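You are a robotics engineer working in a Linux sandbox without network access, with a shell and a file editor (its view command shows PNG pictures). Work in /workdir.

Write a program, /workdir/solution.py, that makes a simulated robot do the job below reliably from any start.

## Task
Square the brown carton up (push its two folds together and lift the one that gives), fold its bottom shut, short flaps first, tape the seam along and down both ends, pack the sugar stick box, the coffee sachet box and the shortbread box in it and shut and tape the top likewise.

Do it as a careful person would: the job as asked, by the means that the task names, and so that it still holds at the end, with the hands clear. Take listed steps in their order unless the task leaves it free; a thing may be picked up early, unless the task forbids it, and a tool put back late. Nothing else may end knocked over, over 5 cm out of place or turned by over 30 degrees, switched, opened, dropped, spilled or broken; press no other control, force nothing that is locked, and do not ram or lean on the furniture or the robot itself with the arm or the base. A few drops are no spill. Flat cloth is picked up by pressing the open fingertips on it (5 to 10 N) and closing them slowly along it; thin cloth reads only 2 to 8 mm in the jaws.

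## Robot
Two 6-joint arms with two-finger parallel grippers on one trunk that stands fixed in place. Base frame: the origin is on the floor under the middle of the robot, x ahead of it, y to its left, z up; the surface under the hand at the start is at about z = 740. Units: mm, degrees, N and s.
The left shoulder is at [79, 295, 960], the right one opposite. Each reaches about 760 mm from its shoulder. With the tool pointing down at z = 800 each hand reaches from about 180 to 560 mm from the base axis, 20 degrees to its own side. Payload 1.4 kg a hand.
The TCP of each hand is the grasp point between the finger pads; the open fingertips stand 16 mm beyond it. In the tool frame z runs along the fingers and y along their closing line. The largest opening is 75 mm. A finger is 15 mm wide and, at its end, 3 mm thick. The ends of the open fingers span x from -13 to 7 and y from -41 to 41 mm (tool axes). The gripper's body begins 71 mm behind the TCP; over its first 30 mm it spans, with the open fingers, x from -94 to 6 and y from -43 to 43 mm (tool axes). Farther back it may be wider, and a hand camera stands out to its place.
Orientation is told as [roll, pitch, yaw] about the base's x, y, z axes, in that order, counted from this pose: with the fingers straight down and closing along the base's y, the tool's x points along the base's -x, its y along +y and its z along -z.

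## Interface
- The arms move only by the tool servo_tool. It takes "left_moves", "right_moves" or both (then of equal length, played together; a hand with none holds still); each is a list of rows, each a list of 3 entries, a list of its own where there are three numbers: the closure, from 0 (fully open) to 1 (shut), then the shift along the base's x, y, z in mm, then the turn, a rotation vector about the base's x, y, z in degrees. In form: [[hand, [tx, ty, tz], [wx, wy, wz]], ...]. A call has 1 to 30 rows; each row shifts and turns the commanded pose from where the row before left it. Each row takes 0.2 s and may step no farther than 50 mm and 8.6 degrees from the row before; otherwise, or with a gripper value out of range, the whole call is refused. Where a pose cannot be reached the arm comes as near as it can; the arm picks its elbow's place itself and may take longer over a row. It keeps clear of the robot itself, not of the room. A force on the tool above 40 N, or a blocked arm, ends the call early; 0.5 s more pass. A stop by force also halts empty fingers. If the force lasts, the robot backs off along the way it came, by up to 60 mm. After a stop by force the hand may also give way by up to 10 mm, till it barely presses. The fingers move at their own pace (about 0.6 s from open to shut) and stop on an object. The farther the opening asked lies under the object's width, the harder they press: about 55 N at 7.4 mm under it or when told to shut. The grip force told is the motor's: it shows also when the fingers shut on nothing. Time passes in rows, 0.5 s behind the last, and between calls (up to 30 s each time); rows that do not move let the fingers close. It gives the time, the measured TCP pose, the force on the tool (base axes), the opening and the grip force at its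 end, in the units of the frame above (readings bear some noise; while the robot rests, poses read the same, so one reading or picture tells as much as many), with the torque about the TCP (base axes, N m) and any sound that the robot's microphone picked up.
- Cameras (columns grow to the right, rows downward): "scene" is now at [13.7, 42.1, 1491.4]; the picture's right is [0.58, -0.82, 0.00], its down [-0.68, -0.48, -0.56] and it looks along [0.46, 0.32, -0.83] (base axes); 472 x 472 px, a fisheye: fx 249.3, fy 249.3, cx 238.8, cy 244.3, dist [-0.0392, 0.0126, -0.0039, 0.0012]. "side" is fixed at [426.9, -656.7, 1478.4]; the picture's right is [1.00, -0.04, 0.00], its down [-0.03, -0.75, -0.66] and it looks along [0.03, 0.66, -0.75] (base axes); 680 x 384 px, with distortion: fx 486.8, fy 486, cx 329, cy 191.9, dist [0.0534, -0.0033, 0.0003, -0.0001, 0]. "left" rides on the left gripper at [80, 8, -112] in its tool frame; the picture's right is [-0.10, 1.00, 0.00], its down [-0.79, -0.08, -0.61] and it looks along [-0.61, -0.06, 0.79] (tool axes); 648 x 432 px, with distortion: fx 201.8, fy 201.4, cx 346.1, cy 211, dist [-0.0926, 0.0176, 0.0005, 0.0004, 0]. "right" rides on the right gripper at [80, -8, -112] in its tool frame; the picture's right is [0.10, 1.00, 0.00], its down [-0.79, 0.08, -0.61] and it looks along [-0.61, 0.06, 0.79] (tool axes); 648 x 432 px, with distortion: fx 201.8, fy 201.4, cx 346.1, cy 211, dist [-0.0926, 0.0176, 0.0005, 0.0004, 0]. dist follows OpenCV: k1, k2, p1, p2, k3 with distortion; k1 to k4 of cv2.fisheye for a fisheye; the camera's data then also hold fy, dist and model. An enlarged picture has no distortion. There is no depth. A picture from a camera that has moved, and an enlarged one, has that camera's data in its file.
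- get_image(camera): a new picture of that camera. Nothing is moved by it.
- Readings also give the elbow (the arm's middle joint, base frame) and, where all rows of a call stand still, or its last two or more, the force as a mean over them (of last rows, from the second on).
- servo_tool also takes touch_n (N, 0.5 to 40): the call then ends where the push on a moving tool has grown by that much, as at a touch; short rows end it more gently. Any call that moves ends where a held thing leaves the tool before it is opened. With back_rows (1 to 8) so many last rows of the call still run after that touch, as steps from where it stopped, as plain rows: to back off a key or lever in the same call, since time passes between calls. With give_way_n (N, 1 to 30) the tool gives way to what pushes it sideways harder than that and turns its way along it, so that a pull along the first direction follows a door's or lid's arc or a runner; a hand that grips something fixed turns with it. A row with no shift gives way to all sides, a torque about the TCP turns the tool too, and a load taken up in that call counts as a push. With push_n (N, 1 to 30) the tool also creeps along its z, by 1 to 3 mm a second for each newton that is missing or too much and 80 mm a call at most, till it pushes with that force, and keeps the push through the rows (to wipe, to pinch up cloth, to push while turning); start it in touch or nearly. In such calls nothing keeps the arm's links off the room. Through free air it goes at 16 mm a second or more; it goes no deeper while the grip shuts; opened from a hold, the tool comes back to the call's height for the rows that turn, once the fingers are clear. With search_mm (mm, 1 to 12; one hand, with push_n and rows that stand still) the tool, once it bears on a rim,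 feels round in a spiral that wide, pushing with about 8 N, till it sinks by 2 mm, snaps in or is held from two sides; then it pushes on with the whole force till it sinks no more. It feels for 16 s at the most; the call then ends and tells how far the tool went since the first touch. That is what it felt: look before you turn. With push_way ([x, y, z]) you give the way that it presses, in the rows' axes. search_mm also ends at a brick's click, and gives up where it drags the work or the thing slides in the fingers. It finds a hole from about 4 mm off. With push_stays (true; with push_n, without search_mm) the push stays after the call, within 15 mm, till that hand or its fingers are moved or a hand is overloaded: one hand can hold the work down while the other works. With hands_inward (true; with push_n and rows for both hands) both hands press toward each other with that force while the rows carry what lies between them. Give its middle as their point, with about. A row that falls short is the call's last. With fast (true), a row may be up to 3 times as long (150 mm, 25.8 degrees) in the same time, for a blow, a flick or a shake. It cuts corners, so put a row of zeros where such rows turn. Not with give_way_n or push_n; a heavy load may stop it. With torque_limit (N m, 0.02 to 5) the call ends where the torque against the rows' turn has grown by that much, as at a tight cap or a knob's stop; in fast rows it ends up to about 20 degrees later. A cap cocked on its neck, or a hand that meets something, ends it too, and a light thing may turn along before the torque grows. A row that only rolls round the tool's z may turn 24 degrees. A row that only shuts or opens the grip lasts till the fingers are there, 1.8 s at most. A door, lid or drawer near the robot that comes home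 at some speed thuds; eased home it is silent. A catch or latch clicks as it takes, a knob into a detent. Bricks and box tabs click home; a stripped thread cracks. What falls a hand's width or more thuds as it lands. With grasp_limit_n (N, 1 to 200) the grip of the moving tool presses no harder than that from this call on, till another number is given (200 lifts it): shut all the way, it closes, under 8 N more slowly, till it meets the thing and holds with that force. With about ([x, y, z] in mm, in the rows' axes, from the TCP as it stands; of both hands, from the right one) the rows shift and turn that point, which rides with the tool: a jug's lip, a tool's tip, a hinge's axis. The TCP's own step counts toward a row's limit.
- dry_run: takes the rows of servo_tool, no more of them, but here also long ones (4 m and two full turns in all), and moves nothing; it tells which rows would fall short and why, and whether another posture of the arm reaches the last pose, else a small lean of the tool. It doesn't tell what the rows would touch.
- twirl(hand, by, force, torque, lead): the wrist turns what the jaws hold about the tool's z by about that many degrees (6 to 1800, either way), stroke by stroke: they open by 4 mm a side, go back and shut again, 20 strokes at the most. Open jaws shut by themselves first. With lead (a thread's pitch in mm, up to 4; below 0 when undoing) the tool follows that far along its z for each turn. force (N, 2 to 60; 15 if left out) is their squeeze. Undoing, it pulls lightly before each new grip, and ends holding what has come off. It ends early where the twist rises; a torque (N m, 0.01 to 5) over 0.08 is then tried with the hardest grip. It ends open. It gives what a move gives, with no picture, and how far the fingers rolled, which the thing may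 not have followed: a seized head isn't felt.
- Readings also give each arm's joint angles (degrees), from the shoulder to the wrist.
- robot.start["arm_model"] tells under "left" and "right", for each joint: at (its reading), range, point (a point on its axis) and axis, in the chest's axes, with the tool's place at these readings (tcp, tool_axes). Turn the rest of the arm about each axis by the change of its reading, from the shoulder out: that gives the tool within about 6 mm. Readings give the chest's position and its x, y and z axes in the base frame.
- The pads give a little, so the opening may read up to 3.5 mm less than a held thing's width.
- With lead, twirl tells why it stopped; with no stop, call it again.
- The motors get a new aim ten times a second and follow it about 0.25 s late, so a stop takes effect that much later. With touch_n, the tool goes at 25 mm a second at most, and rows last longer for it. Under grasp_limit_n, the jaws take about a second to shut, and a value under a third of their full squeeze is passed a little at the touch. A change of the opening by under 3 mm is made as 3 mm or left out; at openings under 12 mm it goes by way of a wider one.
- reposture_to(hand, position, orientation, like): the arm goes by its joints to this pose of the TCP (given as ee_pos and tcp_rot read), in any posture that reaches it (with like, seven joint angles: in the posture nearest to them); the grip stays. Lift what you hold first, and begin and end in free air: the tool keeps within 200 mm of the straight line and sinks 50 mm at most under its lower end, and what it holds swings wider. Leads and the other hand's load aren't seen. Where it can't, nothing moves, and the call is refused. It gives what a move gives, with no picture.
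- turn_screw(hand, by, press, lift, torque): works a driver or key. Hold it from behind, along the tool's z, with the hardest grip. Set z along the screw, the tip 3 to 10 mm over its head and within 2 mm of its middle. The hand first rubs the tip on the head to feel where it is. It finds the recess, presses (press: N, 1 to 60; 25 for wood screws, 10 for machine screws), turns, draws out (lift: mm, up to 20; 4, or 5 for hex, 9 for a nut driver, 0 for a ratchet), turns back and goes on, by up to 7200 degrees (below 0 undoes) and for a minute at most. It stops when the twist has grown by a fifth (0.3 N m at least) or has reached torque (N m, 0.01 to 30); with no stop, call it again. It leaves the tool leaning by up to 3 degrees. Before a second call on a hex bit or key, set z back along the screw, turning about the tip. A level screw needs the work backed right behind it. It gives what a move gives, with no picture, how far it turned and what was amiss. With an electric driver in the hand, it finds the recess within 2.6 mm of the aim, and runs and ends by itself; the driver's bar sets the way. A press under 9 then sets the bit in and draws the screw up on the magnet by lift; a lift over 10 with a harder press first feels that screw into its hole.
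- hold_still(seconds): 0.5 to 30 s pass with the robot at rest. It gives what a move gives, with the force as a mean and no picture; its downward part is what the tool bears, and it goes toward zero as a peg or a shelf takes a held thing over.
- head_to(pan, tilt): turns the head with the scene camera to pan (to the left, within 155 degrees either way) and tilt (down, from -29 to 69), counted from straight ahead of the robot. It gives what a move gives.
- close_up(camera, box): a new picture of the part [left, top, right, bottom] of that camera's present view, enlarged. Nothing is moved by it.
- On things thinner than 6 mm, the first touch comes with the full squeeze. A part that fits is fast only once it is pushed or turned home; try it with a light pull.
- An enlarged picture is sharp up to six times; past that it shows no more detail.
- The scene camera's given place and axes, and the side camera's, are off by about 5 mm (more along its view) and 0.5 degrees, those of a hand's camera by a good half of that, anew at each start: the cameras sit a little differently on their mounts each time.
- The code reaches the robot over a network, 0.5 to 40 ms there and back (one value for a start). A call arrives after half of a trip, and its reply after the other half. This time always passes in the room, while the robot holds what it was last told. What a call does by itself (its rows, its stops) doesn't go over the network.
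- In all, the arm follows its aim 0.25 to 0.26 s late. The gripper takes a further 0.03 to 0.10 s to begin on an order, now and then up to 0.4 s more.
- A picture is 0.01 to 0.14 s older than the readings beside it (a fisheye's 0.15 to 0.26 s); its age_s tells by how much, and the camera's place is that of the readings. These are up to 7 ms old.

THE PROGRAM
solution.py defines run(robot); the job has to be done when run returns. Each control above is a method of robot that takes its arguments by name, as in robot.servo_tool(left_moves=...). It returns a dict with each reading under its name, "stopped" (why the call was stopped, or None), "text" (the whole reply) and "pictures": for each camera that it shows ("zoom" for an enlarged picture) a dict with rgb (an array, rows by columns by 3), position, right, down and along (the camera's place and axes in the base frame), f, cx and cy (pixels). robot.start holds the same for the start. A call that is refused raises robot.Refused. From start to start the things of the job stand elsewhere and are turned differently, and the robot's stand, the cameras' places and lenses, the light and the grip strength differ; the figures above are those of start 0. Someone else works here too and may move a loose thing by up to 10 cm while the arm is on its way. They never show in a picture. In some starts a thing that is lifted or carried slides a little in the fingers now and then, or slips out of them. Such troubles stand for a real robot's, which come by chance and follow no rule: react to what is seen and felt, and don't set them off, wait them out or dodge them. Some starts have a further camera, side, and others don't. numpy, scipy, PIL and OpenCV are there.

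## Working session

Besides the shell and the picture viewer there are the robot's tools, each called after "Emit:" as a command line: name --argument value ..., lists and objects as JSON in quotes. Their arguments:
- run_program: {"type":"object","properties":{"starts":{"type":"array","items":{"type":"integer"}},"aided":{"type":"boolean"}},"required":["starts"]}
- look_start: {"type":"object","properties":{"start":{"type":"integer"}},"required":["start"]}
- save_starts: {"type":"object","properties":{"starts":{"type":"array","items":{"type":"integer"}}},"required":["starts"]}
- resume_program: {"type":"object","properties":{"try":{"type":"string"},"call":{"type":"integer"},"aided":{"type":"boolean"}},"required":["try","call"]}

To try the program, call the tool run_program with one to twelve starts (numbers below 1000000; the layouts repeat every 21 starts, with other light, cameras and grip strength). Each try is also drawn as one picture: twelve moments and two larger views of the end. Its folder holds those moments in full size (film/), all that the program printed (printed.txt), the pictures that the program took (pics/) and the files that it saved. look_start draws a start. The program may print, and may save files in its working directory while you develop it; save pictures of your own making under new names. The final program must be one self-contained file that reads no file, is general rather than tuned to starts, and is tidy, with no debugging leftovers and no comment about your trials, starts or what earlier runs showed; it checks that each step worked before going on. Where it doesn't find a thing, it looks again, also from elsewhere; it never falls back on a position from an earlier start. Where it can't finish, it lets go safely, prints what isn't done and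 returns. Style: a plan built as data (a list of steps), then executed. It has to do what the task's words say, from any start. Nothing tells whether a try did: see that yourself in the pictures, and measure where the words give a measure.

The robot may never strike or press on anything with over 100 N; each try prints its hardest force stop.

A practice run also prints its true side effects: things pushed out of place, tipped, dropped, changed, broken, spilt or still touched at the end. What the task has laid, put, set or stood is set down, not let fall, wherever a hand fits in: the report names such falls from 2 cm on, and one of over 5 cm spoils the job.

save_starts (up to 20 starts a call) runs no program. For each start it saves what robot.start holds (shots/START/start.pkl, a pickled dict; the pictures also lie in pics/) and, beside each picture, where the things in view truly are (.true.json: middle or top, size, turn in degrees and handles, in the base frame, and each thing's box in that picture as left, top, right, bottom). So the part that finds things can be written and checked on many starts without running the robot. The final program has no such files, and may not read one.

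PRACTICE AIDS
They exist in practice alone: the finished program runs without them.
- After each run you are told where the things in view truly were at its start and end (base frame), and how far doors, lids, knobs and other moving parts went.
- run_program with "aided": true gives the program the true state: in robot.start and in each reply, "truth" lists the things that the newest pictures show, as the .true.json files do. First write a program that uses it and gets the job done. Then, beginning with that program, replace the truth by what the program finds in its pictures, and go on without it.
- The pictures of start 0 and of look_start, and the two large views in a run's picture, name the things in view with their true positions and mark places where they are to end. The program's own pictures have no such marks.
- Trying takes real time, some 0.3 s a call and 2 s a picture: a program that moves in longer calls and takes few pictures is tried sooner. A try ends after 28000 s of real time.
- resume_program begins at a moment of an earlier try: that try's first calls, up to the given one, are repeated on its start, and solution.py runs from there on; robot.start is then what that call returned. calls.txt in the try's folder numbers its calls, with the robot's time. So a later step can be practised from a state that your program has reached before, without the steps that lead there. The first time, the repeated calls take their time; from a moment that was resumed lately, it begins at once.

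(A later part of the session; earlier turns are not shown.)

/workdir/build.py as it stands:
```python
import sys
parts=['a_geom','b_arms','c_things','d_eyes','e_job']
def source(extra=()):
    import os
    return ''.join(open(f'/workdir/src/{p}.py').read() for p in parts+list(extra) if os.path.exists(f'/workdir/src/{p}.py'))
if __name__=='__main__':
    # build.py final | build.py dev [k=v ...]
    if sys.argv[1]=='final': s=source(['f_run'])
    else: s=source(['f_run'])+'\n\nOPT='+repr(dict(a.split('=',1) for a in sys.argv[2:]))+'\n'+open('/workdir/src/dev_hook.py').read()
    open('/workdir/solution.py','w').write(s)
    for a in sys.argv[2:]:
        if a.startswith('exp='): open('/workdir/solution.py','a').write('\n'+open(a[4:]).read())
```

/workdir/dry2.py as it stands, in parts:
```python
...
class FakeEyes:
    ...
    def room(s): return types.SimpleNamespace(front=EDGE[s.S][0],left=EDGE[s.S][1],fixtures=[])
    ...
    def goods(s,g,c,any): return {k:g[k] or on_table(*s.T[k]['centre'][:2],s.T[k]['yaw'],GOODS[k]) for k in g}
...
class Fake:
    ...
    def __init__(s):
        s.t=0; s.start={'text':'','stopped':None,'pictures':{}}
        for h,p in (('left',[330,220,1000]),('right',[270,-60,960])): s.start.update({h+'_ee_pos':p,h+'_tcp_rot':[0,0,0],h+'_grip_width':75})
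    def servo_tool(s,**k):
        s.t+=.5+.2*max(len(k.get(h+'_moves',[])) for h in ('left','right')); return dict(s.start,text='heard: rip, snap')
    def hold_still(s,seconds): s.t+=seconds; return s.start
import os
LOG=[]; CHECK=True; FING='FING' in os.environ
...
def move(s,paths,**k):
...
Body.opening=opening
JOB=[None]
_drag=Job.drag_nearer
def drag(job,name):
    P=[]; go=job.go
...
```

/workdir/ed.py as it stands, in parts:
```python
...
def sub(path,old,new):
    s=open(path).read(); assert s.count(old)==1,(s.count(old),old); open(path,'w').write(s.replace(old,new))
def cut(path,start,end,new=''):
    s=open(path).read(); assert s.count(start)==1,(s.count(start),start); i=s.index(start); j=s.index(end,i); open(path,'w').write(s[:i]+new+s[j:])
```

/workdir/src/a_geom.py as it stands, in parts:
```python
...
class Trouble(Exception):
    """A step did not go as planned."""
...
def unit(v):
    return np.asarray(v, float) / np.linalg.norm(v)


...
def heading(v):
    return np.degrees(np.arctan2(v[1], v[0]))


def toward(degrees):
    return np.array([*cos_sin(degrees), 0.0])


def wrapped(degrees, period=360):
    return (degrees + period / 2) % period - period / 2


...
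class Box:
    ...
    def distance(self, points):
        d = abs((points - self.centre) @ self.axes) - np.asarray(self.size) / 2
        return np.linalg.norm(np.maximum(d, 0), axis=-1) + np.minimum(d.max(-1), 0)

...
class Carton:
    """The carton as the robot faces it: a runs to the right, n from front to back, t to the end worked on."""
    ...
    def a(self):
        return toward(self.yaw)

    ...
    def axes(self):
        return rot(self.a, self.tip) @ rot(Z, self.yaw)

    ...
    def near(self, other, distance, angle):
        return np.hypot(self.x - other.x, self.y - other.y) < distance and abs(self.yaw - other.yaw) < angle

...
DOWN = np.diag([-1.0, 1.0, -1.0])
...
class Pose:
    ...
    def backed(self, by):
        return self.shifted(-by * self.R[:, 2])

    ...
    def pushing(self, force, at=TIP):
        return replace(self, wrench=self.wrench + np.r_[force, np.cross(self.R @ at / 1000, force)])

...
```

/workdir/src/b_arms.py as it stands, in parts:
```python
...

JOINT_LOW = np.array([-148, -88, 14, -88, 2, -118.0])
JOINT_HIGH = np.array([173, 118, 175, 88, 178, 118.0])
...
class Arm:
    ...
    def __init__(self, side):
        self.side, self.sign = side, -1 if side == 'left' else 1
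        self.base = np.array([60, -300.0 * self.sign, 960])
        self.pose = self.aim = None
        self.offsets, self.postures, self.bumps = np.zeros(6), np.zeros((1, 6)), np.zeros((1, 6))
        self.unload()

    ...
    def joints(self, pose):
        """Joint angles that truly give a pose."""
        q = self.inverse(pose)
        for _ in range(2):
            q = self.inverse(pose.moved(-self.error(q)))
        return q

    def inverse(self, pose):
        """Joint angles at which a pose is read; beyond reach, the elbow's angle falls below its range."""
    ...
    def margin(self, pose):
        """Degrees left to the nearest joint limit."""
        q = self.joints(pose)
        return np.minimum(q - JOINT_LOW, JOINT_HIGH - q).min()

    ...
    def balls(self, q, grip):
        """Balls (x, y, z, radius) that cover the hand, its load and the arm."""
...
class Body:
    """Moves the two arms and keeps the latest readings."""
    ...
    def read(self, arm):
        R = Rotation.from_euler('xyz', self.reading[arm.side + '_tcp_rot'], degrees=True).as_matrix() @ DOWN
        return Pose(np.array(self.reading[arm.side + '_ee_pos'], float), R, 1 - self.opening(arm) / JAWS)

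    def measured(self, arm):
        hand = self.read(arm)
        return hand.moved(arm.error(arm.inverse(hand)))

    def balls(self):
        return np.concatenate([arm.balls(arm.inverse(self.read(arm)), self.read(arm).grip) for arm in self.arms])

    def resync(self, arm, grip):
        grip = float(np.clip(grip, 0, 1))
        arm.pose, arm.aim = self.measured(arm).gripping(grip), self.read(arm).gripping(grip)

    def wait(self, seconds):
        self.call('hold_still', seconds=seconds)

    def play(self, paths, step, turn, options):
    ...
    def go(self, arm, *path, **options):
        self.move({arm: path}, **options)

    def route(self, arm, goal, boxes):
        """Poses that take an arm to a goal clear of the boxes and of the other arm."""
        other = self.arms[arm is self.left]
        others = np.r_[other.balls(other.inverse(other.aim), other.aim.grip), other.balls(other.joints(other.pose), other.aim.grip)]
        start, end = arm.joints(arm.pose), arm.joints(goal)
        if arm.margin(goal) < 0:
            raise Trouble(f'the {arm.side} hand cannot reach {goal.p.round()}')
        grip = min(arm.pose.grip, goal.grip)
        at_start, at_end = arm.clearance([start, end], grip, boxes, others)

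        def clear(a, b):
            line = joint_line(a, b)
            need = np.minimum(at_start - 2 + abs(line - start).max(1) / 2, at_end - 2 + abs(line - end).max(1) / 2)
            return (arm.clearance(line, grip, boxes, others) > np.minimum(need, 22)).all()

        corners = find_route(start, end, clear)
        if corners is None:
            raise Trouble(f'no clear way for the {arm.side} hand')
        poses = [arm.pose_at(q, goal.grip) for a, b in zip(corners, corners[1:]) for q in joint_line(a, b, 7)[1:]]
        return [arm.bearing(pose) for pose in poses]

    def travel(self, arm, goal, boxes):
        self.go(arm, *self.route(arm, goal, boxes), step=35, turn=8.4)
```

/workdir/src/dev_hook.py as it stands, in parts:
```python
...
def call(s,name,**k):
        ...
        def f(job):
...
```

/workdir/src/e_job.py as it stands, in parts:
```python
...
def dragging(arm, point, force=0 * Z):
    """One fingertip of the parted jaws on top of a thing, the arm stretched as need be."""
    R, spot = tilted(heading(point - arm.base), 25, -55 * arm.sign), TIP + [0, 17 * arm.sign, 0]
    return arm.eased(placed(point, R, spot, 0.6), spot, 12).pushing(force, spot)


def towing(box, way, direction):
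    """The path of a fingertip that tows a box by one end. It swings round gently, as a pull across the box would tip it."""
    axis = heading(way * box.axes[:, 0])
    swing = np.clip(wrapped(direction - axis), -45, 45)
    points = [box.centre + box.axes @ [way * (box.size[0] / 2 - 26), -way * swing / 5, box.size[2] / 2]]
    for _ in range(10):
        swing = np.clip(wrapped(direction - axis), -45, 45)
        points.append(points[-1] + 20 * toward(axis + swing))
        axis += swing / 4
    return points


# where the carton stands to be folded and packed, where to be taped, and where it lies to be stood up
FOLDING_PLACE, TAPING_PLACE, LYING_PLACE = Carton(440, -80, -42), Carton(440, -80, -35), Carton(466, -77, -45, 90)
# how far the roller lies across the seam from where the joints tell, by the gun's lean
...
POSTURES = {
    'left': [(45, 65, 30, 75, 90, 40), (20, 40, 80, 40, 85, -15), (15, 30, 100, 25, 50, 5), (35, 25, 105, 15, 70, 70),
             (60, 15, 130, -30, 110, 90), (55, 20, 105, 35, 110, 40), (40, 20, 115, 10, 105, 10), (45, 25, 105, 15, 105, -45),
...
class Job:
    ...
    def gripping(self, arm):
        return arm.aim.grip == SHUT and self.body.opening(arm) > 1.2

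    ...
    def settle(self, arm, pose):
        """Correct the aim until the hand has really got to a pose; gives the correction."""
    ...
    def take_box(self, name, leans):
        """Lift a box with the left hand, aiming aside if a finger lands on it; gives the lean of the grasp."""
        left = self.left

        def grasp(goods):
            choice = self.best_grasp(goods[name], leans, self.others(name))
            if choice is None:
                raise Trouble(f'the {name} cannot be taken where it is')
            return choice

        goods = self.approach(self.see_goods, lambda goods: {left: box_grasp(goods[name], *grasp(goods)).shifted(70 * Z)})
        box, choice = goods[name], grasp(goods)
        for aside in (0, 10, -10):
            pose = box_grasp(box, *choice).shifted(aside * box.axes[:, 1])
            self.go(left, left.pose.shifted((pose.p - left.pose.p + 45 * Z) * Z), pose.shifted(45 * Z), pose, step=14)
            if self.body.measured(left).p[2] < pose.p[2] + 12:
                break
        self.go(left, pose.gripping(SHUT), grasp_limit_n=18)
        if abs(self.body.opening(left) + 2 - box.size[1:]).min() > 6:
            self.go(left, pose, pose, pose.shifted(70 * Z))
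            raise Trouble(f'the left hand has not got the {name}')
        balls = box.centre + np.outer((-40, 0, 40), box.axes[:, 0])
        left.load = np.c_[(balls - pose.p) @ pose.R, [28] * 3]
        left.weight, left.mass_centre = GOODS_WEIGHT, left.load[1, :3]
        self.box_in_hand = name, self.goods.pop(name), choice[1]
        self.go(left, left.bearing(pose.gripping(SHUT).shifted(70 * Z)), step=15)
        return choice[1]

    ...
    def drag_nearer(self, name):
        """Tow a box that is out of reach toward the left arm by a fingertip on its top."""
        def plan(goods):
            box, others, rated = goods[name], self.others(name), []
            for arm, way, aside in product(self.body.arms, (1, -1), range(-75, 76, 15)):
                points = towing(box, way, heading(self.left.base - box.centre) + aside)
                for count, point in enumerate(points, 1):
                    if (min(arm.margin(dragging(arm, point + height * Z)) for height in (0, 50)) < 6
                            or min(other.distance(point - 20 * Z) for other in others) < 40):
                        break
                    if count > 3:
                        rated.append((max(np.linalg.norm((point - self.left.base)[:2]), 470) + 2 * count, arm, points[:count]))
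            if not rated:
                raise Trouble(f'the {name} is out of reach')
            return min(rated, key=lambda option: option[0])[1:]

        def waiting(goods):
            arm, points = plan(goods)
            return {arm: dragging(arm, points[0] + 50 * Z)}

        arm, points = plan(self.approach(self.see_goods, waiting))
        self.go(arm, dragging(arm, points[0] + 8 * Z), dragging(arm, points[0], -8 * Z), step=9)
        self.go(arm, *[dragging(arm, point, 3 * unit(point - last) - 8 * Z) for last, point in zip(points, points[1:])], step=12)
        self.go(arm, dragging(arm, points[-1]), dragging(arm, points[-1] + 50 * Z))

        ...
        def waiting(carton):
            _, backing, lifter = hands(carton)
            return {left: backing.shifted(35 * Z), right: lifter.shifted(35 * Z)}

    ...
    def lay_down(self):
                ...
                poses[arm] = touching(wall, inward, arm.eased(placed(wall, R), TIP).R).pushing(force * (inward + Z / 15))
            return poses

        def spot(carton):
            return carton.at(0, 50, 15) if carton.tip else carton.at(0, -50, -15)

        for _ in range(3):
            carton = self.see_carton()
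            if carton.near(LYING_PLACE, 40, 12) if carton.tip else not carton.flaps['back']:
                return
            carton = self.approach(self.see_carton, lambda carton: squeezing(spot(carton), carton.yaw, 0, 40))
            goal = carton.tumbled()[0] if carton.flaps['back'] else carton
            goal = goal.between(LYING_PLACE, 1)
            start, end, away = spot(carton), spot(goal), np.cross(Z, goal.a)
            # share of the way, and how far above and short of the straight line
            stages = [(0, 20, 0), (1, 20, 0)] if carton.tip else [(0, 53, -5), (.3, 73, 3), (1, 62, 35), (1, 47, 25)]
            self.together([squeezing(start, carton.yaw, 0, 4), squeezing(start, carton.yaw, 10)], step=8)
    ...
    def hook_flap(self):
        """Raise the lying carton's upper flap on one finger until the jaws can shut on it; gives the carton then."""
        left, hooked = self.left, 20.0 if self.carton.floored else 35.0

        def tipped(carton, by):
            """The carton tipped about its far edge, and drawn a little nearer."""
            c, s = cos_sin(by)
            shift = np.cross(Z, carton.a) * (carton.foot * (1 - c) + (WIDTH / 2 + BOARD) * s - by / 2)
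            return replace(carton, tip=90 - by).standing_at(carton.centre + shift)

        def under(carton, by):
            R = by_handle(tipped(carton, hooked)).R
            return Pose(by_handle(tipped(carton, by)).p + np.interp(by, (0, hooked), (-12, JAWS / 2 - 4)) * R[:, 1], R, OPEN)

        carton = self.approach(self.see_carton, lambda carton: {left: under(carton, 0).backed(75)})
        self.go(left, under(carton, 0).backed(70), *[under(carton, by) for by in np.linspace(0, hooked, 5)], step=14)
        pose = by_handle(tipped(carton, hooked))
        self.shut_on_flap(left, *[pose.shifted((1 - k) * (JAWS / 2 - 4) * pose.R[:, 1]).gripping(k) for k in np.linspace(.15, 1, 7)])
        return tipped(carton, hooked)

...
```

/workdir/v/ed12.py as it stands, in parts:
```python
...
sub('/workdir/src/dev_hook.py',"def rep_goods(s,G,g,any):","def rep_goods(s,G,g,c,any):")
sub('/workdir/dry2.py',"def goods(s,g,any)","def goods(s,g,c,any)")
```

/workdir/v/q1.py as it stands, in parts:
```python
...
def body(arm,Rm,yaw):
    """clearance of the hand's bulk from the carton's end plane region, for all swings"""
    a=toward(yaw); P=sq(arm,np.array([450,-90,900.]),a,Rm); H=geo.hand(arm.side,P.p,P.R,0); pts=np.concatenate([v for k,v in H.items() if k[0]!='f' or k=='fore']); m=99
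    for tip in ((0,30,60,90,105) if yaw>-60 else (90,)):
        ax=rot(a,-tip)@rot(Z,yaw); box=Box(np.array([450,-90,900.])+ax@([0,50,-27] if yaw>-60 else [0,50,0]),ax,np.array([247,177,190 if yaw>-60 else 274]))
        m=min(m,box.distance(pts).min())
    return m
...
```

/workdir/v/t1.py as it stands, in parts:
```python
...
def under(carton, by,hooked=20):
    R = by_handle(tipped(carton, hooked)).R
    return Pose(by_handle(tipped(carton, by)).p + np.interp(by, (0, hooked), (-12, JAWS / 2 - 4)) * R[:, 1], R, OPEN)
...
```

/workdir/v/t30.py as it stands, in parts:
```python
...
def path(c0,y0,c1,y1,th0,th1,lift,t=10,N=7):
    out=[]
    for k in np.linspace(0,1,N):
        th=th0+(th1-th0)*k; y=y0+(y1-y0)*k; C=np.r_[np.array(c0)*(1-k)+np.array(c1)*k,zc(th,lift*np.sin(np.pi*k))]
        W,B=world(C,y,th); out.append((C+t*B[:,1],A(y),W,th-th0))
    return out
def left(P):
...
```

```bash
cd /workdir; cat ed.py; cat src/d_eyes.py
```

```text
G,B,T,E,J,R=['/workdir/src/'+p+'.py' for p in ('a_geom','b_arms','c_things','d_eyes','e_job','f_run')]
def sub(path,old,new):
    s=open(path).read(); assert s.count(old)==1,(s.count(old),old); open(path,'w').write(s.replace(old,new))
def cut(path,start,end,new=''):
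    s=open(path).read(); assert s.count(start)==1,(s.count(start),start); i=s.index(start); j=s.index(end,i); open(path,'w').write(s[:i]+new+s[j:])


# ---------------------------------------------------------------- seeing

# log(red / green) and log(green / blue) of each material, less those of the table's wood
COLOURS = {'wood': (0, 0), 'card': (.08, .09), 'grey': (-.12, -.23), 'blue': (-.5, -.62), 'green': (-.55, .13),
           'red': (.65, -.13), 'orange': (.27, .52)}
GOODS_COLOURS = dict(zip(GOODS, ('blue', 'red', 'green')))
WHOLE_TABLE = on_table(530, -70, 0, (620, 1250, 10))
GOODS_SIDE = on_table(520, 150, 0, (660, 900, 60))
SHELF_EDGES = (-76.0, 164.0), 432.0, 857.0


def climb(score, start, steps, rounds=200):
    """The parameters near a start at which a score is highest, and that score."""
    simplex = np.asarray(start, float) + np.r_[np.zeros((1, len(steps))), np.diag(steps)]
    best = minimize(lambda p: -score(p), start, method='Nelder-Mead',
                    options=dict(initial_simplex=simplex, xatol=.25, fatol=np.inf, maxfev=rounds))
    return best.x, -best.fun


@dataclass
class Room:
    front: float
    left: float
    fixtures: list


class View:
    """An enlarged picture of the head camera, and the material that each of its pixels shows."""

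    def __init__(self, picture, mount, wood=None, balls=()):
        self.given = picture['position'], np.c_[picture['right'], picture['down'], picture['along']]
        self.middle, self.focal = np.array([picture['cx'], picture['cy']]), picture['f']
        red, green, blue = cv2.split(np.log(cv2.GaussianBlur(picture['rgb'].astype(np.float32), (0, 0), 1.1) + 3))
        self.light, self.tone = green, np.dstack([red - green, green - blue])
        self.wood, self.balls = wood, balls
        self.remount(mount)

    def remount(self, mount):
        """Allow for the camera's shift and turn on its mount."""
        position, axes = self.given
        self.position, self.axes = position + axes @ mount[:3], axes @ turned(mount[3:])

    def take_wood(self, mask):
        """Take the table's colour, which all other colours are told against."""
        self.wood = np.r_[np.median(self.tone[mask], 0), np.median(self.light[mask])]
        return self.wood

    def pixels(self, points):
        local = (points - self.position) @ self.axes
        return self.middle + self.focal * local[..., :2] / local[..., 2:]

    def ahead(self, solids):
        """What lies of some solids before the camera."""
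        parts = [solid[(solid - self.position) @ self.axes[:, 2] > 40] for solid in solids]
        return [part for part in parts if len(part)]

    def at_height(self, pixels, z):
        rays = np.insert((pixels - self.middle) / self.focal, 2, 1, -1) @ self.axes.T
        return self.position + rays * (z - self.position[2]) / rays[..., 2:]

    def sample(self, image, points):
        return cv2.remap(image.astype(np.float32), self.pixels(points).astype(np.float32), None, cv2.INTER_LINEAR)

    def cover(self, solids):
        """The pixels that convex solids, each given by its corners, take up."""
        mask = np.zeros(self.light.shape, np.uint8)
        for solid in solids:
            cv2.fillConvexPoly(mask, cv2.convexHull((self.pixels(solid) * 16).astype(np.int32)), 1, shift=4)
        return mask

    @cached_property
    def material(self):
        return np.argmin([((self.tone - self.wood[:2] - colour) ** 2).sum(2) for colour in COLOURS.values()], 0)

    def shows(self, *materials):
        return np.isin(self.material, [list(COLOURS).index(name) for name in materials])

    def dark(self):
        return self.shows('grey', 'wood') & (self.light < self.wood[2] - .55)

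    def paper(self):
        """The pixels that show white paper and the drawings on it."""
        white = self.shows('grey') & (self.light > self.wood[2] - .1) & ~self.hidden
        return cv2.morphologyEx(np.uint8(white), cv2.MORPH_CLOSE, np.ones((int(self.focal / 14) | 1,) * 2)) > 0

    @cached_property
    def hidden(self):
        """The pixels that show the robot's arms."""
        near = np.zeros(self.light.shape, np.uint8)
        for ball in self.balls:
            depth = (ball[:3] - self.position) @ self.axes[:, 2]
            if depth > 40:
                cv2.circle(near, self.pixels(ball[:3]).astype(int), int(1.25 * (ball[3] + 12) * self.focal / depth), 1, -1)
        return cv2.dilate(near & (self.shows('grey') | self.dark()), np.ones((5, 5))) > 0

    def cardness(self):
        """From -1 on wood to 1 on card, which is a little redder for its yellowness."""
        redness = np.clip((self.tone - self.wood[:2]) @ [1, -.45] / .019 - 1, -1, 1)
        redness = np.where(self.light < self.wood[2] - .6, np.maximum(redness, 0), redness)
        return np.select([self.hidden, self.shows('grey'), self.shows('wood', 'card') & ~self.paper()], [0, -1, redness], 0)

    def colouring(self, *materials):
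        """1 on these materials and the print on them, 0 on grey and on the arms, and -1 elsewhere."""
        colour = np.array(COLOURS[materials[0]])
        faint = self.shows('wood', 'card', 'orange') & ((self.tone - self.wood[:2]) @ colour > .3 * colour @ colour)
        mask = cv2.morphologyEx(np.uint8(self.shows(*materials) | faint), cv2.MORPH_CLOSE, np.ones((7, 7)))
        return np.select([mask > 0, self.shows('grey') | self.hidden], [1.0, 0], -1)

    def total(self, evidence, solids):
        mask = self.cover(solids)
        return cv2.mean(evidence, mask)[0] * cv2.countNonZero(mask)

    def patches(self, mask, z, most=3):
        """The middles and headings, at a height, of the largest patches of a mask that lie over the table."""
        mask = cv2.morphologyEx(mask.astype(np.uint8), cv2.MORPH_CLOSE, np.ones((3, 3)))
        outlines = cv2.findContours(cv2.morphologyEx(mask, cv2.MORPH_OPEN, np.ones((5, 5))), cv2.RETR_EXTERNAL, cv2.CHAIN_APPROX_NONE)[0]
        found = []
        for outline in sorted(outlines, key=cv2.contourArea, reverse=True):
            middle, sides, angle = cv2.minAreaRect(self.at_height(outline[:, 0], z)[:, :2].astype(np.float32))
            if WHOLE_TABLE.distance(np.array([*middle, TABLE])) < 60:
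                found.append([*middle, angle + 90 * (sides[0] < sides[1])])
        return found[:most]

    def fit(self, evidence, outline, starts, steps, guess=None):
        """The parameters at which an outline covers the most evidence, and that evidence; None if it is too little.

        A guess stands as long as the picture shows nothing against it."""
        stake = 0 if guess is None else .006 * self.cover(outline(guess)).sum()

        def score(parameters):
            stray = 0 if guess is None else min(np.linalg.norm(np.subtract(parameters, guess) / steps), 6)
            return self.total(evidence, outline(parameters)) - stake * stray

        tries = [climb(score, start, 2 * np.array(steps), 20 * len(steps)) for start in starts + [guess] if start is not None]
        if not tries:
            return None, 0
        best, total = climb(score, max(tries, key=lambda found: found[1])[0], steps)
        area = self.cover(outline(best)).sum()
        if total > .15 * area:
            return best, total
        if guess is not None and self.total(1.0 * self.hidden, outline(guess)) > .5 * area and score(guess) > -.05 * area:
            return guess, 0
        return None, 0

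    def hand_error(self, hand, things, guess, reach):
        """A better guess at the error of the hand with this camera, and its covariance.

        It is told from the evidence within some reach of the things' outlines."""
        position, axes = self.given

        def seen_with(error):
            self.position, self.axes = hand.p + error[:3] + turned(error[3:]) @ (position - hand.p), turned(error[3:]) @ axes
            return self

        certainty, pull = np.diag(np.repeat([30.0, 8], 3) ** -2), np.zeros(6)
        for evidence, solids in things:
            corners, mask = np.concatenate(solids), seen_with(guess).cover(solids)
            rim = np.nonzero(cv2.morphologyEx(mask, cv2.MORPH_GRADIENT, np.ones((3, 3))))
            mask = np.float32(mask) * 2 - 1
            soft, sure, wrong = (cv2.blur(image, (2 * reach + 1,) * 2) for image in (mask, abs(evidence), evidence - abs(evidence) * mask))
            pixels, rise = np.c_[rim[::-1]], np.c_[tuple(cv2.Scharr(soft, -1, *way)[rim] for way in ((1, 0), (0, 1)))] * sure[rim][:, None] / 32
            points = self.at_height(pixels, corners[:, 2].mean())
            slopes = np.array([((seen_with(guess + step).pixels(points) - pixels) * rise).sum(1) for step in np.eye(6)]) * reach / 50
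            # a thing's own place is only known so well
            sway = np.r_[np.eye(3, 6), np.c_[np.cross(np.eye(3), hand.p - corners.mean(0)), np.degrees(np.eye(3))] / corners.std(0).max()]
            trusted = np.linalg.solve(np.eye(6) + slopes @ slopes.T @ sway.T @ sway * 2, slopes)
            certainty, pull = certainty + trusted @ slopes.T, pull + trusted @ wrong[rim] * reach / 50
        return guess - np.linalg.solve(certainty, pull), np.linalg.inv(certainty)


class Eyes:
    """Finds things by laying their outlines over the head camera's pictures."""

    def __init__(self, body):
        self.body, self.mount = body, np.zeros(6)
        self.wide = self.wood = None

    def face(self, pan):
        self.body.call('head_to', pan=pan, tilt=52)
        self.wide = self.body.call('get_image', camera='scene')['pictures']['scene']

    def look(self, points):
        """An enlarged picture that takes in some points."""
        wide = self.wide
        local = (points - wide['position']) @ np.c_[wide['right'], wide['down'], wide['along']]
        flat = local[:, :2] / local[:, 2:]
        corners = (flat.min(0) + flat.max(0)) / 2 + np.array([[-1], [1]]) * max(np.ptp(flat, axis=0).max() / 2, .17)
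        off = np.linalg.norm(corners, axis=1, keepdims=True)
        box = np.clip([wide['cx'], wide['cy']] + wide['f'] * corners * np.arctan(off) / off, 0, len(wide['rgb']) - 1)
        picture = self.body.call('close_up', camera='scene', box=box.astype(int).ravel().tolist())['pictures']['zoom']
        return View(picture, self.mount, self.wood, self.body.balls())

    def learn_wood(self):
        patch = on_table(500, 200, 0, (260, 460, 1)).points()
        view = self.look(patch)
        self.wood = view.take_wood(view.cover([patch]) > 0)

    def calibrate(self):
        """Find how the camera sits on its mount from the edges of the robot's own shelf."""
        (rear, front), half, top = SHELF_EDGES
        sightings = []
        for side in (-1, 1):
            view = self.look(np.array([[x, y * side, top] for x in (rear - 30, front + 30) for y in (80, half + 30)]))
            lengthwise, crosswise = np.outer(np.arange(90, half - 25, 6), side * Y), np.outer(np.arange(rear + 20, front - 15, 3), X)
            for outward, reach, places in ((X, front, lengthwise), (-X, -rear, lengthwise), (side * Y, half, crosswise)):
                lines = places[:, None] + top * Z + (reach + np.arange(-34, 34, .5))[:, None] * outward
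                rise = cv2.GaussianBlur(np.gradient(view.sample(view.light + 2 * view.tone[..., 1], lines), axis=1), (5, 3), 0)
                rise = cv2.GaussianBlur(rise, (0, 1), 3)
                peaks = (rise > .022) & (rise == cv2.dilate(rise, np.ones((1, 9))))
                rows, at = np.arange(len(lines)), peaks.argmax(1)
                plain = at > 10
                sightings.append((view, outward, reach, view.pixels(lines[rows, at][plain])))

        def misfit(mount):
            errors = [mount / [5, 5, 8, .5, .5, .5]]
            for view, outward, reach, pixels in sightings:
                view.remount(mount)
                errors.append((view.at_height(pixels, top) @ outward - reach) / 2)
            return np.concatenate(errors)

        rough = least_squares(misfit, self.mount, loss='soft_l1').x
        self.mount = least_squares(misfit, rough, loss='cauchy', f_scale=.5).x

    def hand_view(self, arm):
        """What a hand's camera sees, free of distortion."""
        picture = self.body.call('get_image', camera=arm.side)['pictures'][arm.side]
        lens = np.array([[picture['f'], 0, picture['cx']], [0, picture['fy'], picture['cy']], [0, 0, 1]])
        maps = cv2.initUndistortRectifyMap(lens, np.array(picture['dist']), None, np.array([[300, 0, 420], [0, 300, 300], [0, 0, 1.0]]),
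                                           (840, 600), cv2.CV_32F)
        return View(dict(picture, rgb=cv2.remap(picture['rgb'], *maps, cv2.INTER_CUBIC), f=300, cx=420, cy=300), np.zeros(6))

    @staticmethod
    def calibrate_hand(arm, views, hands, carton, goods, gun):
        """Find an arm's errors from where its camera saw the things lie; gives how well their outlines then fit."""
        spots = on_table(480, 0, 0, (260, 800, 0)).points(16)
        spots = spots[np.min([box.distance(spots) for box in [gun, *goods.values(), *carton.panels()]], 0) > 30, None]
        wood = np.median(np.concatenate([np.dstack([view.tone, view.light])[view.cover(view.ahead(spots)) > 0] for view in views]), 0)
        fingers = cv2.dilate(np.uint8(np.percentile([view.light for view in views], 75, 0) < wood[2] - .45), np.ones((7, 7))) > 0
        sights, postures = [], [arm.inverse(hand) for hand in hands]
        for view in views:
            view.wood, view.hidden = wood, fingers
            things = [(view.cardness(), [panel.points(5) for panel in carton.panels()]),
                      (view.colouring('red', 'orange'), gun_outline(gun.centre, gun.axes)),
                      *[(view.colouring(GOODS_COLOURS[name]), [box.points()]) for name, box in goods.items()]]
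            sights.append([(np.float32(evidence * ~fingers), view.ahead(solids)) for evidence, solids in things if view.ahead(solids)])
        for reach in np.repeat([32, 16, 8, 4], 4):
            arm.learn(postures, *zip(*[view.hand_error(hand, things, arm.error(q), reach)
                                       for view, hand, things, q in zip(views, hands, sights, postures)]))
        return np.divide(*np.sum([[view.total(evidence, solids), view.total(abs(evidence), solids)]
                                  for view, things in zip(views, sights) for evidence, solids in things], 0))

    def room(self):
        """The table's front and left edges, and the leaflet that stands on it."""
        view = self.look(on_table(560, 50, 0, (760, 1200, 10)).points())

        def extent(start, way, along):
            grid = start + np.arange(0, 300, 4)[:, None, None] * way + along[None]
            wooden = view.shows('wood', 'card') & (view.light > self.wood[2] - .3)
            return start + 4 * way * np.argmax(np.r_[view.sample(wooden, grid).mean(1) < .3, True])

        front = extent(np.array([420, 0, TABLE]), -X, np.outer(np.arange(-400, 400, 10), Y))[0]
        left = extent(np.array([front, 330, TABLE]), Y, np.outer(np.arange(40, 300, 5), X))[1]
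        xs, ys = np.arange(560, 900, 10), np.arange(-550, 400, 10)
        white = view.sample(view.paper(), np.stack(np.broadcast_arrays(xs[:, None], ys[None], TABLE), -1)) > .5
        hits = np.argwhere(cv2.morphologyEx(white.astype(np.uint8), cv2.MORPH_OPEN, np.ones((1, 25))))
        if not len(hits):
            return Room(front, left, [])
        hits = hits[hits[:, 0] < hits[0, 0] + 12]
        near, low, high = xs[hits[0, 0]], ys[hits[:, 1].min()], ys[hits[:, 1].max()]
        return Room(front, left, [on_table(near + 70, (low + high) / 2, 0, (150, high - low + 20, 210))])

    def carton(self, guess, anywhere):
        """The carton, which is flat if there is no guess. An open one may have been tipped over or stood up."""
        view = self.look((WHOLE_TABLE if anywhere else on_table(guess.x, guess.y, 0, (480, 480, 180))).points())
        evidence, tape, found = view.cardness(), 1.0 * view.shows('orange'), []
        kinds = [guess, *guess.tumbled()] if guess else [Carton(0, 0, -90, 90, 2)]
        for kind in kinds:
            in_sight = not kind.tip or not view.total(1.0 * view.hidden, [panel.points() for panel in kind.panels()])
            names = ['x', 'y', 'yaw'] + ['corner'] * (kind.corner > 30 and not kind.floored and not kind.flaps['front'] and in_sight)

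            def posed(parameters):
                return replace(kind, **dict(zip(names, map(float, parameters))))

            patches = view.patches(evidence > 0, kind.centre[2], 1)
            if kind.corner < 30:
                starts = [[x, y, wrapped(yaw + 90, 180) - 90] for x, y, yaw in patches]
            else:
                starts = [[x, y, kind.yaw + turn, 90][:len(names)] for x, y, _ in patches for turn in (0, -35, 35)]
            best, total = view.fit(evidence, lambda p: [panel.points() for panel in posed(p).panels()], starts,
                                   (6, 6, 3, 4)[:len(names)], [getattr(kind, name) for name in names] if kind is guess else None)
            if best is not None:
                found.append((total + 10 * view.total(tape, posed(best).tape()), posed(best)))
        return max(found, key=lambda option: option[0])[1] if found else None

    def bare_seam(self, carton):
        """How much of the seam, along the top and down the left end, shows no tape."""
        view = self.look(on_table(carton.x, carton.y, carton.yaw, (LENGTH + 40, WIDTH + 40, 2 * (carton.centre[2] - TABLE) + 50)).points())
        spots = [(u, 0) for u in range(-110, 111, 10)] + [(-LENGTH / 2 - BOARD, -down) for down in range(10, 51, 10)]

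        def redness(offsets):
            return np.median(view.sample(view.tone[..., 0], np.array([[carton.on_top(u, n, t) for n in offsets] for u, t in spots])), 1)

        print('   tint', (100 * (redness(range(-10, 11, 2)) - redness((-60, -55, -50, 50, 55, 60)))).round())
        return 10 * int((redness(range(-10, 11, 2)) < redness((-60, -55, -50, 50, 55, 60)) + .06).sum())

    def shows_inside(self, carton, name):
        """Whether a box is to be seen through the open top of the carton."""
        mouth = Box(carton.at(t=LONG_HINGE + FLAP), carton.axes, np.array([LENGTH, WIDTH, 0]) * .9).points()
        view = self.look(np.r_[mouth, mouth - 100 * Z])
        area = view.cover([on_table(carton.x, carton.y, carton.yaw, (*GOODS[name][:2], 0)).points()]).sum()
        print('   inside', name, round(view.total(1.0 * view.shows(GOODS_COLOURS[name]), [mouth]) / area, 2))
        return view.total(1.0 * view.shows(GOODS_COLOURS[name]), [mouth]) > .15 * area

    def goods(self, guesses, carton, anywhere):
        """The named boxes, lying on the table, if all of them are found. The carton may hide them."""
        view = self.look(GOODS_SIDE.points() if anywhere else
                         np.concatenate([on_table(*box.centre[:2], 0, (340, 340, 40)).points() for box in guesses.values()]))
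        view.hidden |= view.cover([panel.points() for panel in carton.panels()]) > 0
        goods, side = {}, view.cover([GOODS_SIDE.points()])
        for name, guess in guesses.items():
            evidence, size = view.colouring(GOODS_COLOURS[name]) * side, GOODS[name]
            best, _ = view.fit(evidence, lambda p: [on_table(*p, size).points()], view.patches(evidence > 0, TABLE + size[2] / 2),
                               (3, 3, 4), guess and place_of(guess))
            if best is None:
                return None
            goods[name] = on_table(*best, size)
        return goods

    def gun(self, guess, anywhere):
        """The gun, lying on the table."""
        view = self.look((WHOLE_TABLE if anywhere else on_table(*guess.centre[:2], 0, (440, 440, 50))).points())
        evidence = view.colouring('red', 'orange')

        def outline(parameters):
            gun = on_table(*parameters, GUN_SIZE)
            return gun_outline(gun.centre, gun.axes)

        starts = [[*(np.array([x, y, 0]) - rot(Z, yaw) @ GUN_ROLL)[:2], yaw]
                  for x, y, _ in view.patches(view.shows('orange'), TABLE + GUN_SIZE[2] / 2) for yaw in range(-180, 180, 20)]
        starts.sort(key=lambda start: -view.total(evidence, outline(start)))
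        best, _ = view.fit(evidence, outline, starts[:3], (4, 4, 4), guess and place_of(guess))
        return None if best is None else on_table(*best, GUN_SIZE)

    def roller(self, hand, point, axes, height):
        """The place of the held gun's roller, known to be at a height, and the gun's axes."""
        view = self.look(np.array([point - 80 * Z, hand.p + 50 * Z]))
        stroke = np.zeros((201, 201), np.uint8)
        half = np.subtract(*view.pixels(np.array([point, point + 40 * Z]))).astype(int)
        cv2.line(stroke, 100 - half, 100 + half, 1)
        # closing along the gun bridges the gleam on the tape
        framed = np.pad(view.colouring('red', 'orange'), 100, constant_values=-1)
        evidence = cv2.morphologyEx(framed, cv2.MORPH_CLOSE, stroke)[100:-100, 100:-100]

        def posed(p):
            return np.array([p[0], p[1], height]), turned(p[2:]) @ axes

        def outline(p):
            place, turned_axes = posed(p)
            return gun_outline(place - turned_axes @ GUN_ROLLER, turned_axes)

        def score(p):
            place, turned_axes = posed(p)
            stray = (place + turned_axes @ (GUN_GRIP - GUN_ROLLER) - hand.p) @ turned_axes / [10, 4, 8]
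            return view.total(evidence, outline(p)) - 40 * (stray @ stray + ((p[2:] / [5, 5, 2]) ** 2).sum())

        best = np.r_[point[:2], 0, 0, 0]
        for step in (8, 4, 2):
            best, total = climb(score, best, step * np.array([1, 1, .4, .4, .4]), 300)
        return posed(best) if total > .25 * view.cover(outline(best)).sum() else None
```

```bash
cd /workdir; cp -r src v/src_129; cat > v/f1.py <<'EOF'
import sys; sys.path.insert(0,'/workdir')
from ed import *
sub(B,"JOINT_LOW = np.array([-148, -88, 14, -88, 2, -118.0])","# an elbow that is nearly straight sways, so the last of its range is left unused\nJOINT_LOW = np.array([-148, -88, 31, -88, 2, -118.0])")
sub(B,"        self.pose = self.aim = None\n","        self.pose = self.aim = None\n        self.adrift = False\n")
sub(B,"""        arm.pose, arm.aim = self.measured(arm).gripping(grip), self.read(arm).gripping(grip)

    def wait(self, seconds):
        self.call('hold_still', seconds=seconds)
""","""        arm.pose, arm.aim, arm.adrift = self.measured(arm).gripping(grip), self.read(arm).gripping(grip), True

    def stay(self, name, **arguments):
        \"\"\"Make a call that is to leave both hands where they are, and bring them back if it is stopped.\"\"\"
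        poses = {arm: [arm.pose] for arm in self.arms}
        if self.call(name, **arguments)['stopped']:
            for arm in self.arms:
                self.resync(arm, arm.aim.grip)
            self.move(poses)

    def wait(self, seconds):
        self.stay('hold_still', seconds=seconds)

    def anchor(self, arm):
        \"\"\"Tell a hand its aim outright: rows only add to it, and after a stop it is known but roughly.\"\"\"
        arm.adrift = False
        with suppress(Trouble):
            self.stay('reposture_to', hand=arm.side, position=arm.aim.p.tolist(), like=self.reading[arm.side + '_joint angles'],
                      orientation=Rotation.from_matrix(arm.aim.R @ DOWN).as_euler('xyz', degrees=True).tolist())
""")
sub(B,"""        self.go(arm, *self.route(arm, goal, boxes), step=35, turn=8.4)""","""        self.go(arm, *self.route(arm, goal, boxes), step=35, turn=8.4)
        if arm.adrift:
            self.anchor(arm)""")
sub(B,"""        others = np.r_[other.balls(other.inverse(other.aim), other.aim.grip), other.balls(other.joints(other.pose), other.aim.grip)]
""","""        others = np.concatenate([other.balls(q, other.aim.grip) for q in (other.inverse(other.aim), other.joints(other.pose))]
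                                + [[[*other.base + height * Z, 85] for height in (-50, 50)]])
""")
sub(J,"'left': [(45, 65, 30, 75, 90, 40), (20, 40, 80, 40, 85, -15),","'left': [(45, 55, 52, 62, 90, 40), (20, 40, 80, 40, 85, -15),")
sub(J,"for aside in (0, 10, -10):","for aside in (0, 10, -10, 20, -20):")
cut(J,"def towing(box, way, direction):","# where the carton stands to be folded",'''def towing(box, way, direction):
    """Where a fingertip tows a box by one end, and where its middle gets. It swings round gently, as a pull across the box would tip it."""
    axis, arm = heading(way * box.axes[:, 0]), box.size[0] / 2 - 26
    swing = np.clip(wrapped(direction - axis), -45, 45)
    point = box.centre + box.axes @ [way * arm, -way * swing / 5, box.size[2] / 2]
    for _ in range(11):
        yield point, point - arm * toward(axis)
        swing = np.clip(wrapped(direction - axis), -45, 45)
        point, axis = point + 20 * toward(axis + swing), axis + swing / 4


''')
cut(J,"        def plan(goods):\n            box, others, rated = goods[name]","        def waiting(goods):\n            arm, points = plan",'''        def plan(goods):
            box, others, rated = goods[name], self.others(name), []
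            for arm, way, aside in product(self.body.arms, (1, -1), range(-75, 76, 15)):
                points = []
                for point, middle in towing(box, way, heading(self.left.base - box.centre) + aside):
                    if (min(arm.margin(dragging(arm, point + height * Z)) for height in (0, 50)) < 4
                            or min(other.distance(point + 8 * Z) for other in others) < 40
                            or middle[0] < self.room.front + 70 or middle[1] > self.room.left - 70):
                        break
                    points = points + [point]
                    before, after = (np.linalg.norm((place - self.left.base)[:2]) for place in (box.centre, middle))
                    if len(points) > 3 and after < before - 15:
                        rated.append((max(after, 500) + 2 * len(points), arm, points))
            if not rated:
                raise Trouble(f'the {name} is out of reach')
            return min(rated, key=lambda option: option[0])[1:]

''')
sub(J,"""        self.go(arm, dragging(arm, points[0] + 8 * Z), dragging(arm, points[0], -8 * Z), step=9)
        self.go(arm, *[dragging(arm, point, 3 * unit(point - last) - 8 * Z) for last, point in zip(points, points[1:])], step=12)
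""","""        shift = self.settle(arm, dragging(arm, points[0] + 25 * Z)) * [1, 1, 0]
        points = [point + shift for point in points]
        self.go(arm, dragging(arm, points[0] + 8 * Z), dragging(arm, points[0], -8 * Z), step=9)
        self.go(arm, *[dragging(arm, point, 3 * unit(point - last) - 8 * Z) for last, point in zip(points, points[1:])], step=12)
""")
sub(J,"spot, 12).pushing(force, spot)","spot, 10).pushing(force, spot)")
sub(J,"Carton(466, -77, -45, 90)","Carton(466, -77, -50, 90)")
sub(J,"carton.near(LYING_PLACE, 40, 12)","carton.near(LYING_PLACE, 40, 10)")
sub(J,"{left: under(carton, 0).backed(75)})\n        self.go(left, under(carton, 0).backed(70), *[","{left: under(carton, 0).backed(55)})\n        self.go(left, under(carton, 0).backed(50), *[")
EOF
python3 v/f1.py; python3 - <<'EOF'
import sys; sys.path.insert(0,'/workdir')
from ed import sub
p='/workdir/dry2.py'
sub(p,"    def hold_still(s,seconds): s.t+=seconds; return s.start","    def hold_still(s,seconds): s.t+=seconds; return s.start\n    def reposture_to(s,**k): return s.start")
sub(p,"s.start.update({h+'_ee_pos':p,","s.start.update({h+'_joint angles':[0]*7,h+'_ee_pos':p,")
sub(p,"JOB=[None]\n","JOB=[None]\nBody.resync=lambda s,a,g,f=Body.resync: f(s,a,g) if a.pose is None else None\n")
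EOF
time python3 dry2.py 99 14 2>&1 | tail -80
```

```text
14 look round t=10
   hand left 12 1 [0. 0. 0. 0. 0. 0.] [0.]
14 calibrate the left hand t=54
   hand right 12 1 [0. 0. 0. 0. 0. 0.] [0.]
14 calibrate the right hand t=108
    carry coffee sachet box [550.  93.] -> [415. 200.] -90
    drag shortbread box [672. 132.] -> [560.1 232.3]
    drag sugar stick box [ 718. -134.] -> [665.   50.4]
    drag sugar stick box [665.   50.4] -> [557.8 144.9]
    drag_nearer:1427<tidy_goods:1446 err(107, 'left') 
    drag_nearer:1428<tidy_goods:1446 err(114, 'left') 
14 set the goods ready t=196
14 slide the carton into place t=216
    square_up:1532 err(114, 'right') 
    square_up:1532 err(128, 'right') 
    square_up:1532 err(128, 'right') 
    raise_fold:1547<square_up:1556 err(104, 'right') 
14 square the carton up t=291
14 stand the carton bottom up t=324
14 lay the tape gun ready t=338
    push_flap:1257<fold_left_flap:1698 gap(33, 'rail', 'wrist') 
    push_flap:1257<fold_left_flap:1698 gap(24, 'rail', 'wrist') 
    push_flap:1257<fold_left_flap:1698 gap(20, 'rail', 'wrist') 
    push_flap:1257<fold_left_flap:1698 gap(29, 'rail', 'wrist') 
14 fold the left bottom flap t=403
14 fold the right bottom flap t=463
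14 fold the long bottom flaps t=500
   tips 1.9 2.8
14 hold the bottom shut t=519
14 take the tape gun to the bottom t=554
14 tape the bottom t=621
14 lay the tape gun beside the bottom t=641
14 see that the bottom is taped t=641
14 tip the carton over t=676
14 stand the carton top up t=704
    put_in:1463<pack:1477 {'lcam/lu': 3}
    put_in:1465<pack:1477 {'lcam/lu': 3}
14 pack the sugar stick box t=741
    put_in:1463<pack:1477 {'lcam/lu': 3}
    put_in:1465<pack:1477 {'lcam/lu': 3}
14 pack the coffee sachet box t=779
    put_in:1463<pack:1477 {'lcam/lu': 4}
    put_in:1465<pack:1477 {'lcam/lu': 4}
14 pack the shortbread box t=815
14 lay the tape gun ready t=815
    push_flap:1257<fold_left_flap:1698 gap(30, 'rail', 'wrist') 
    push_flap:1257<fold_left_flap:1698 gap(19, 'rail', 'wrist') 
    push_flap:1257<fold_left_flap:1698 gap(18, 'rail', 'wrist') 
    push_flap:1257<fold_left_flap:1698 gap(26, 'rail', 'wrist') 
14 fold the left top flap t=876
14 fold the right top flap t=936
14 fold the long top flaps t=974
   tips 1.9 2.8
14 hold the top shut t=994
14 take the tape gun to the top t=1026
14 tape the top t=1092
14 lay the tape gun beside the top t=1112
14 see that the top is taped t=1112
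14 put the tape gun back t=1127
real	1m4.365s
user	1m4.309s
sys	0m0.145s
```

```bash
cd /workdir; cat build.py; cat sm.sh; python3 build.py dev; (timeout 1500 python3 dry2.py 5 0 1 2 3 4 5 6 7 8 9 10 11 12 13 15 16 17 18 19 20 > v/dry5.txt 2>&1 &)
```

```text
import sys
parts=['a_geom','b_arms','c_things','d_eyes','e_job']
def source(extra=()):
    import os
    return ''.join(open(f'/workdir/src/{p}.py').read() for p in parts+list(extra) if os.path.exists(f'/workdir/src/{p}.py'))
if __name__=='__main__':
    # build.py final | build.py dev [k=v ...]
    if sys.argv[1]=='final': s=source(['f_run'])
    else: s=source(['f_run'])+'\n\nOPT='+repr(dict(a.split('=',1) for a in sys.argv[2:]))+'\n'+open('/workdir/src/dev_hook.py').read()
    open('/workdir/solution.py','w').write(s)
    for a in sys.argv[2:]:
        if a.startswith('exp='): open('/workdir/solution.py','a').write('\n'+open(a[4:]).read())
#!/bin/bash
# sm.sh PREFIX : only the unusual lines of the logs
for d in $(ls -d runs/${1}*); do echo "== $d"; grep -E "FAILED|!!|stop|moved|NOT SEEN|Error|line |Not done|packed and|tape the|pack the|tint|tips|TRUE|  hand " $d/log.txt | grep -v "^Could\|(448,-95) yaw -45 l86 r86 f90 b90 -> (4[67].,-[78].)" | cut -c1-170 | sed 's/  */ /g;s/\. / /g;s/\.\]/]/g;s/\[ /[/g' | awk '/tint/{m=99;for(i=2;i<=NF;i++){g=$i;gsub(/[^0-9-]/,"",g);if(g+0<m)m=g+0}; printf " tintmin %d\n",m;next}{print}'; done
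```

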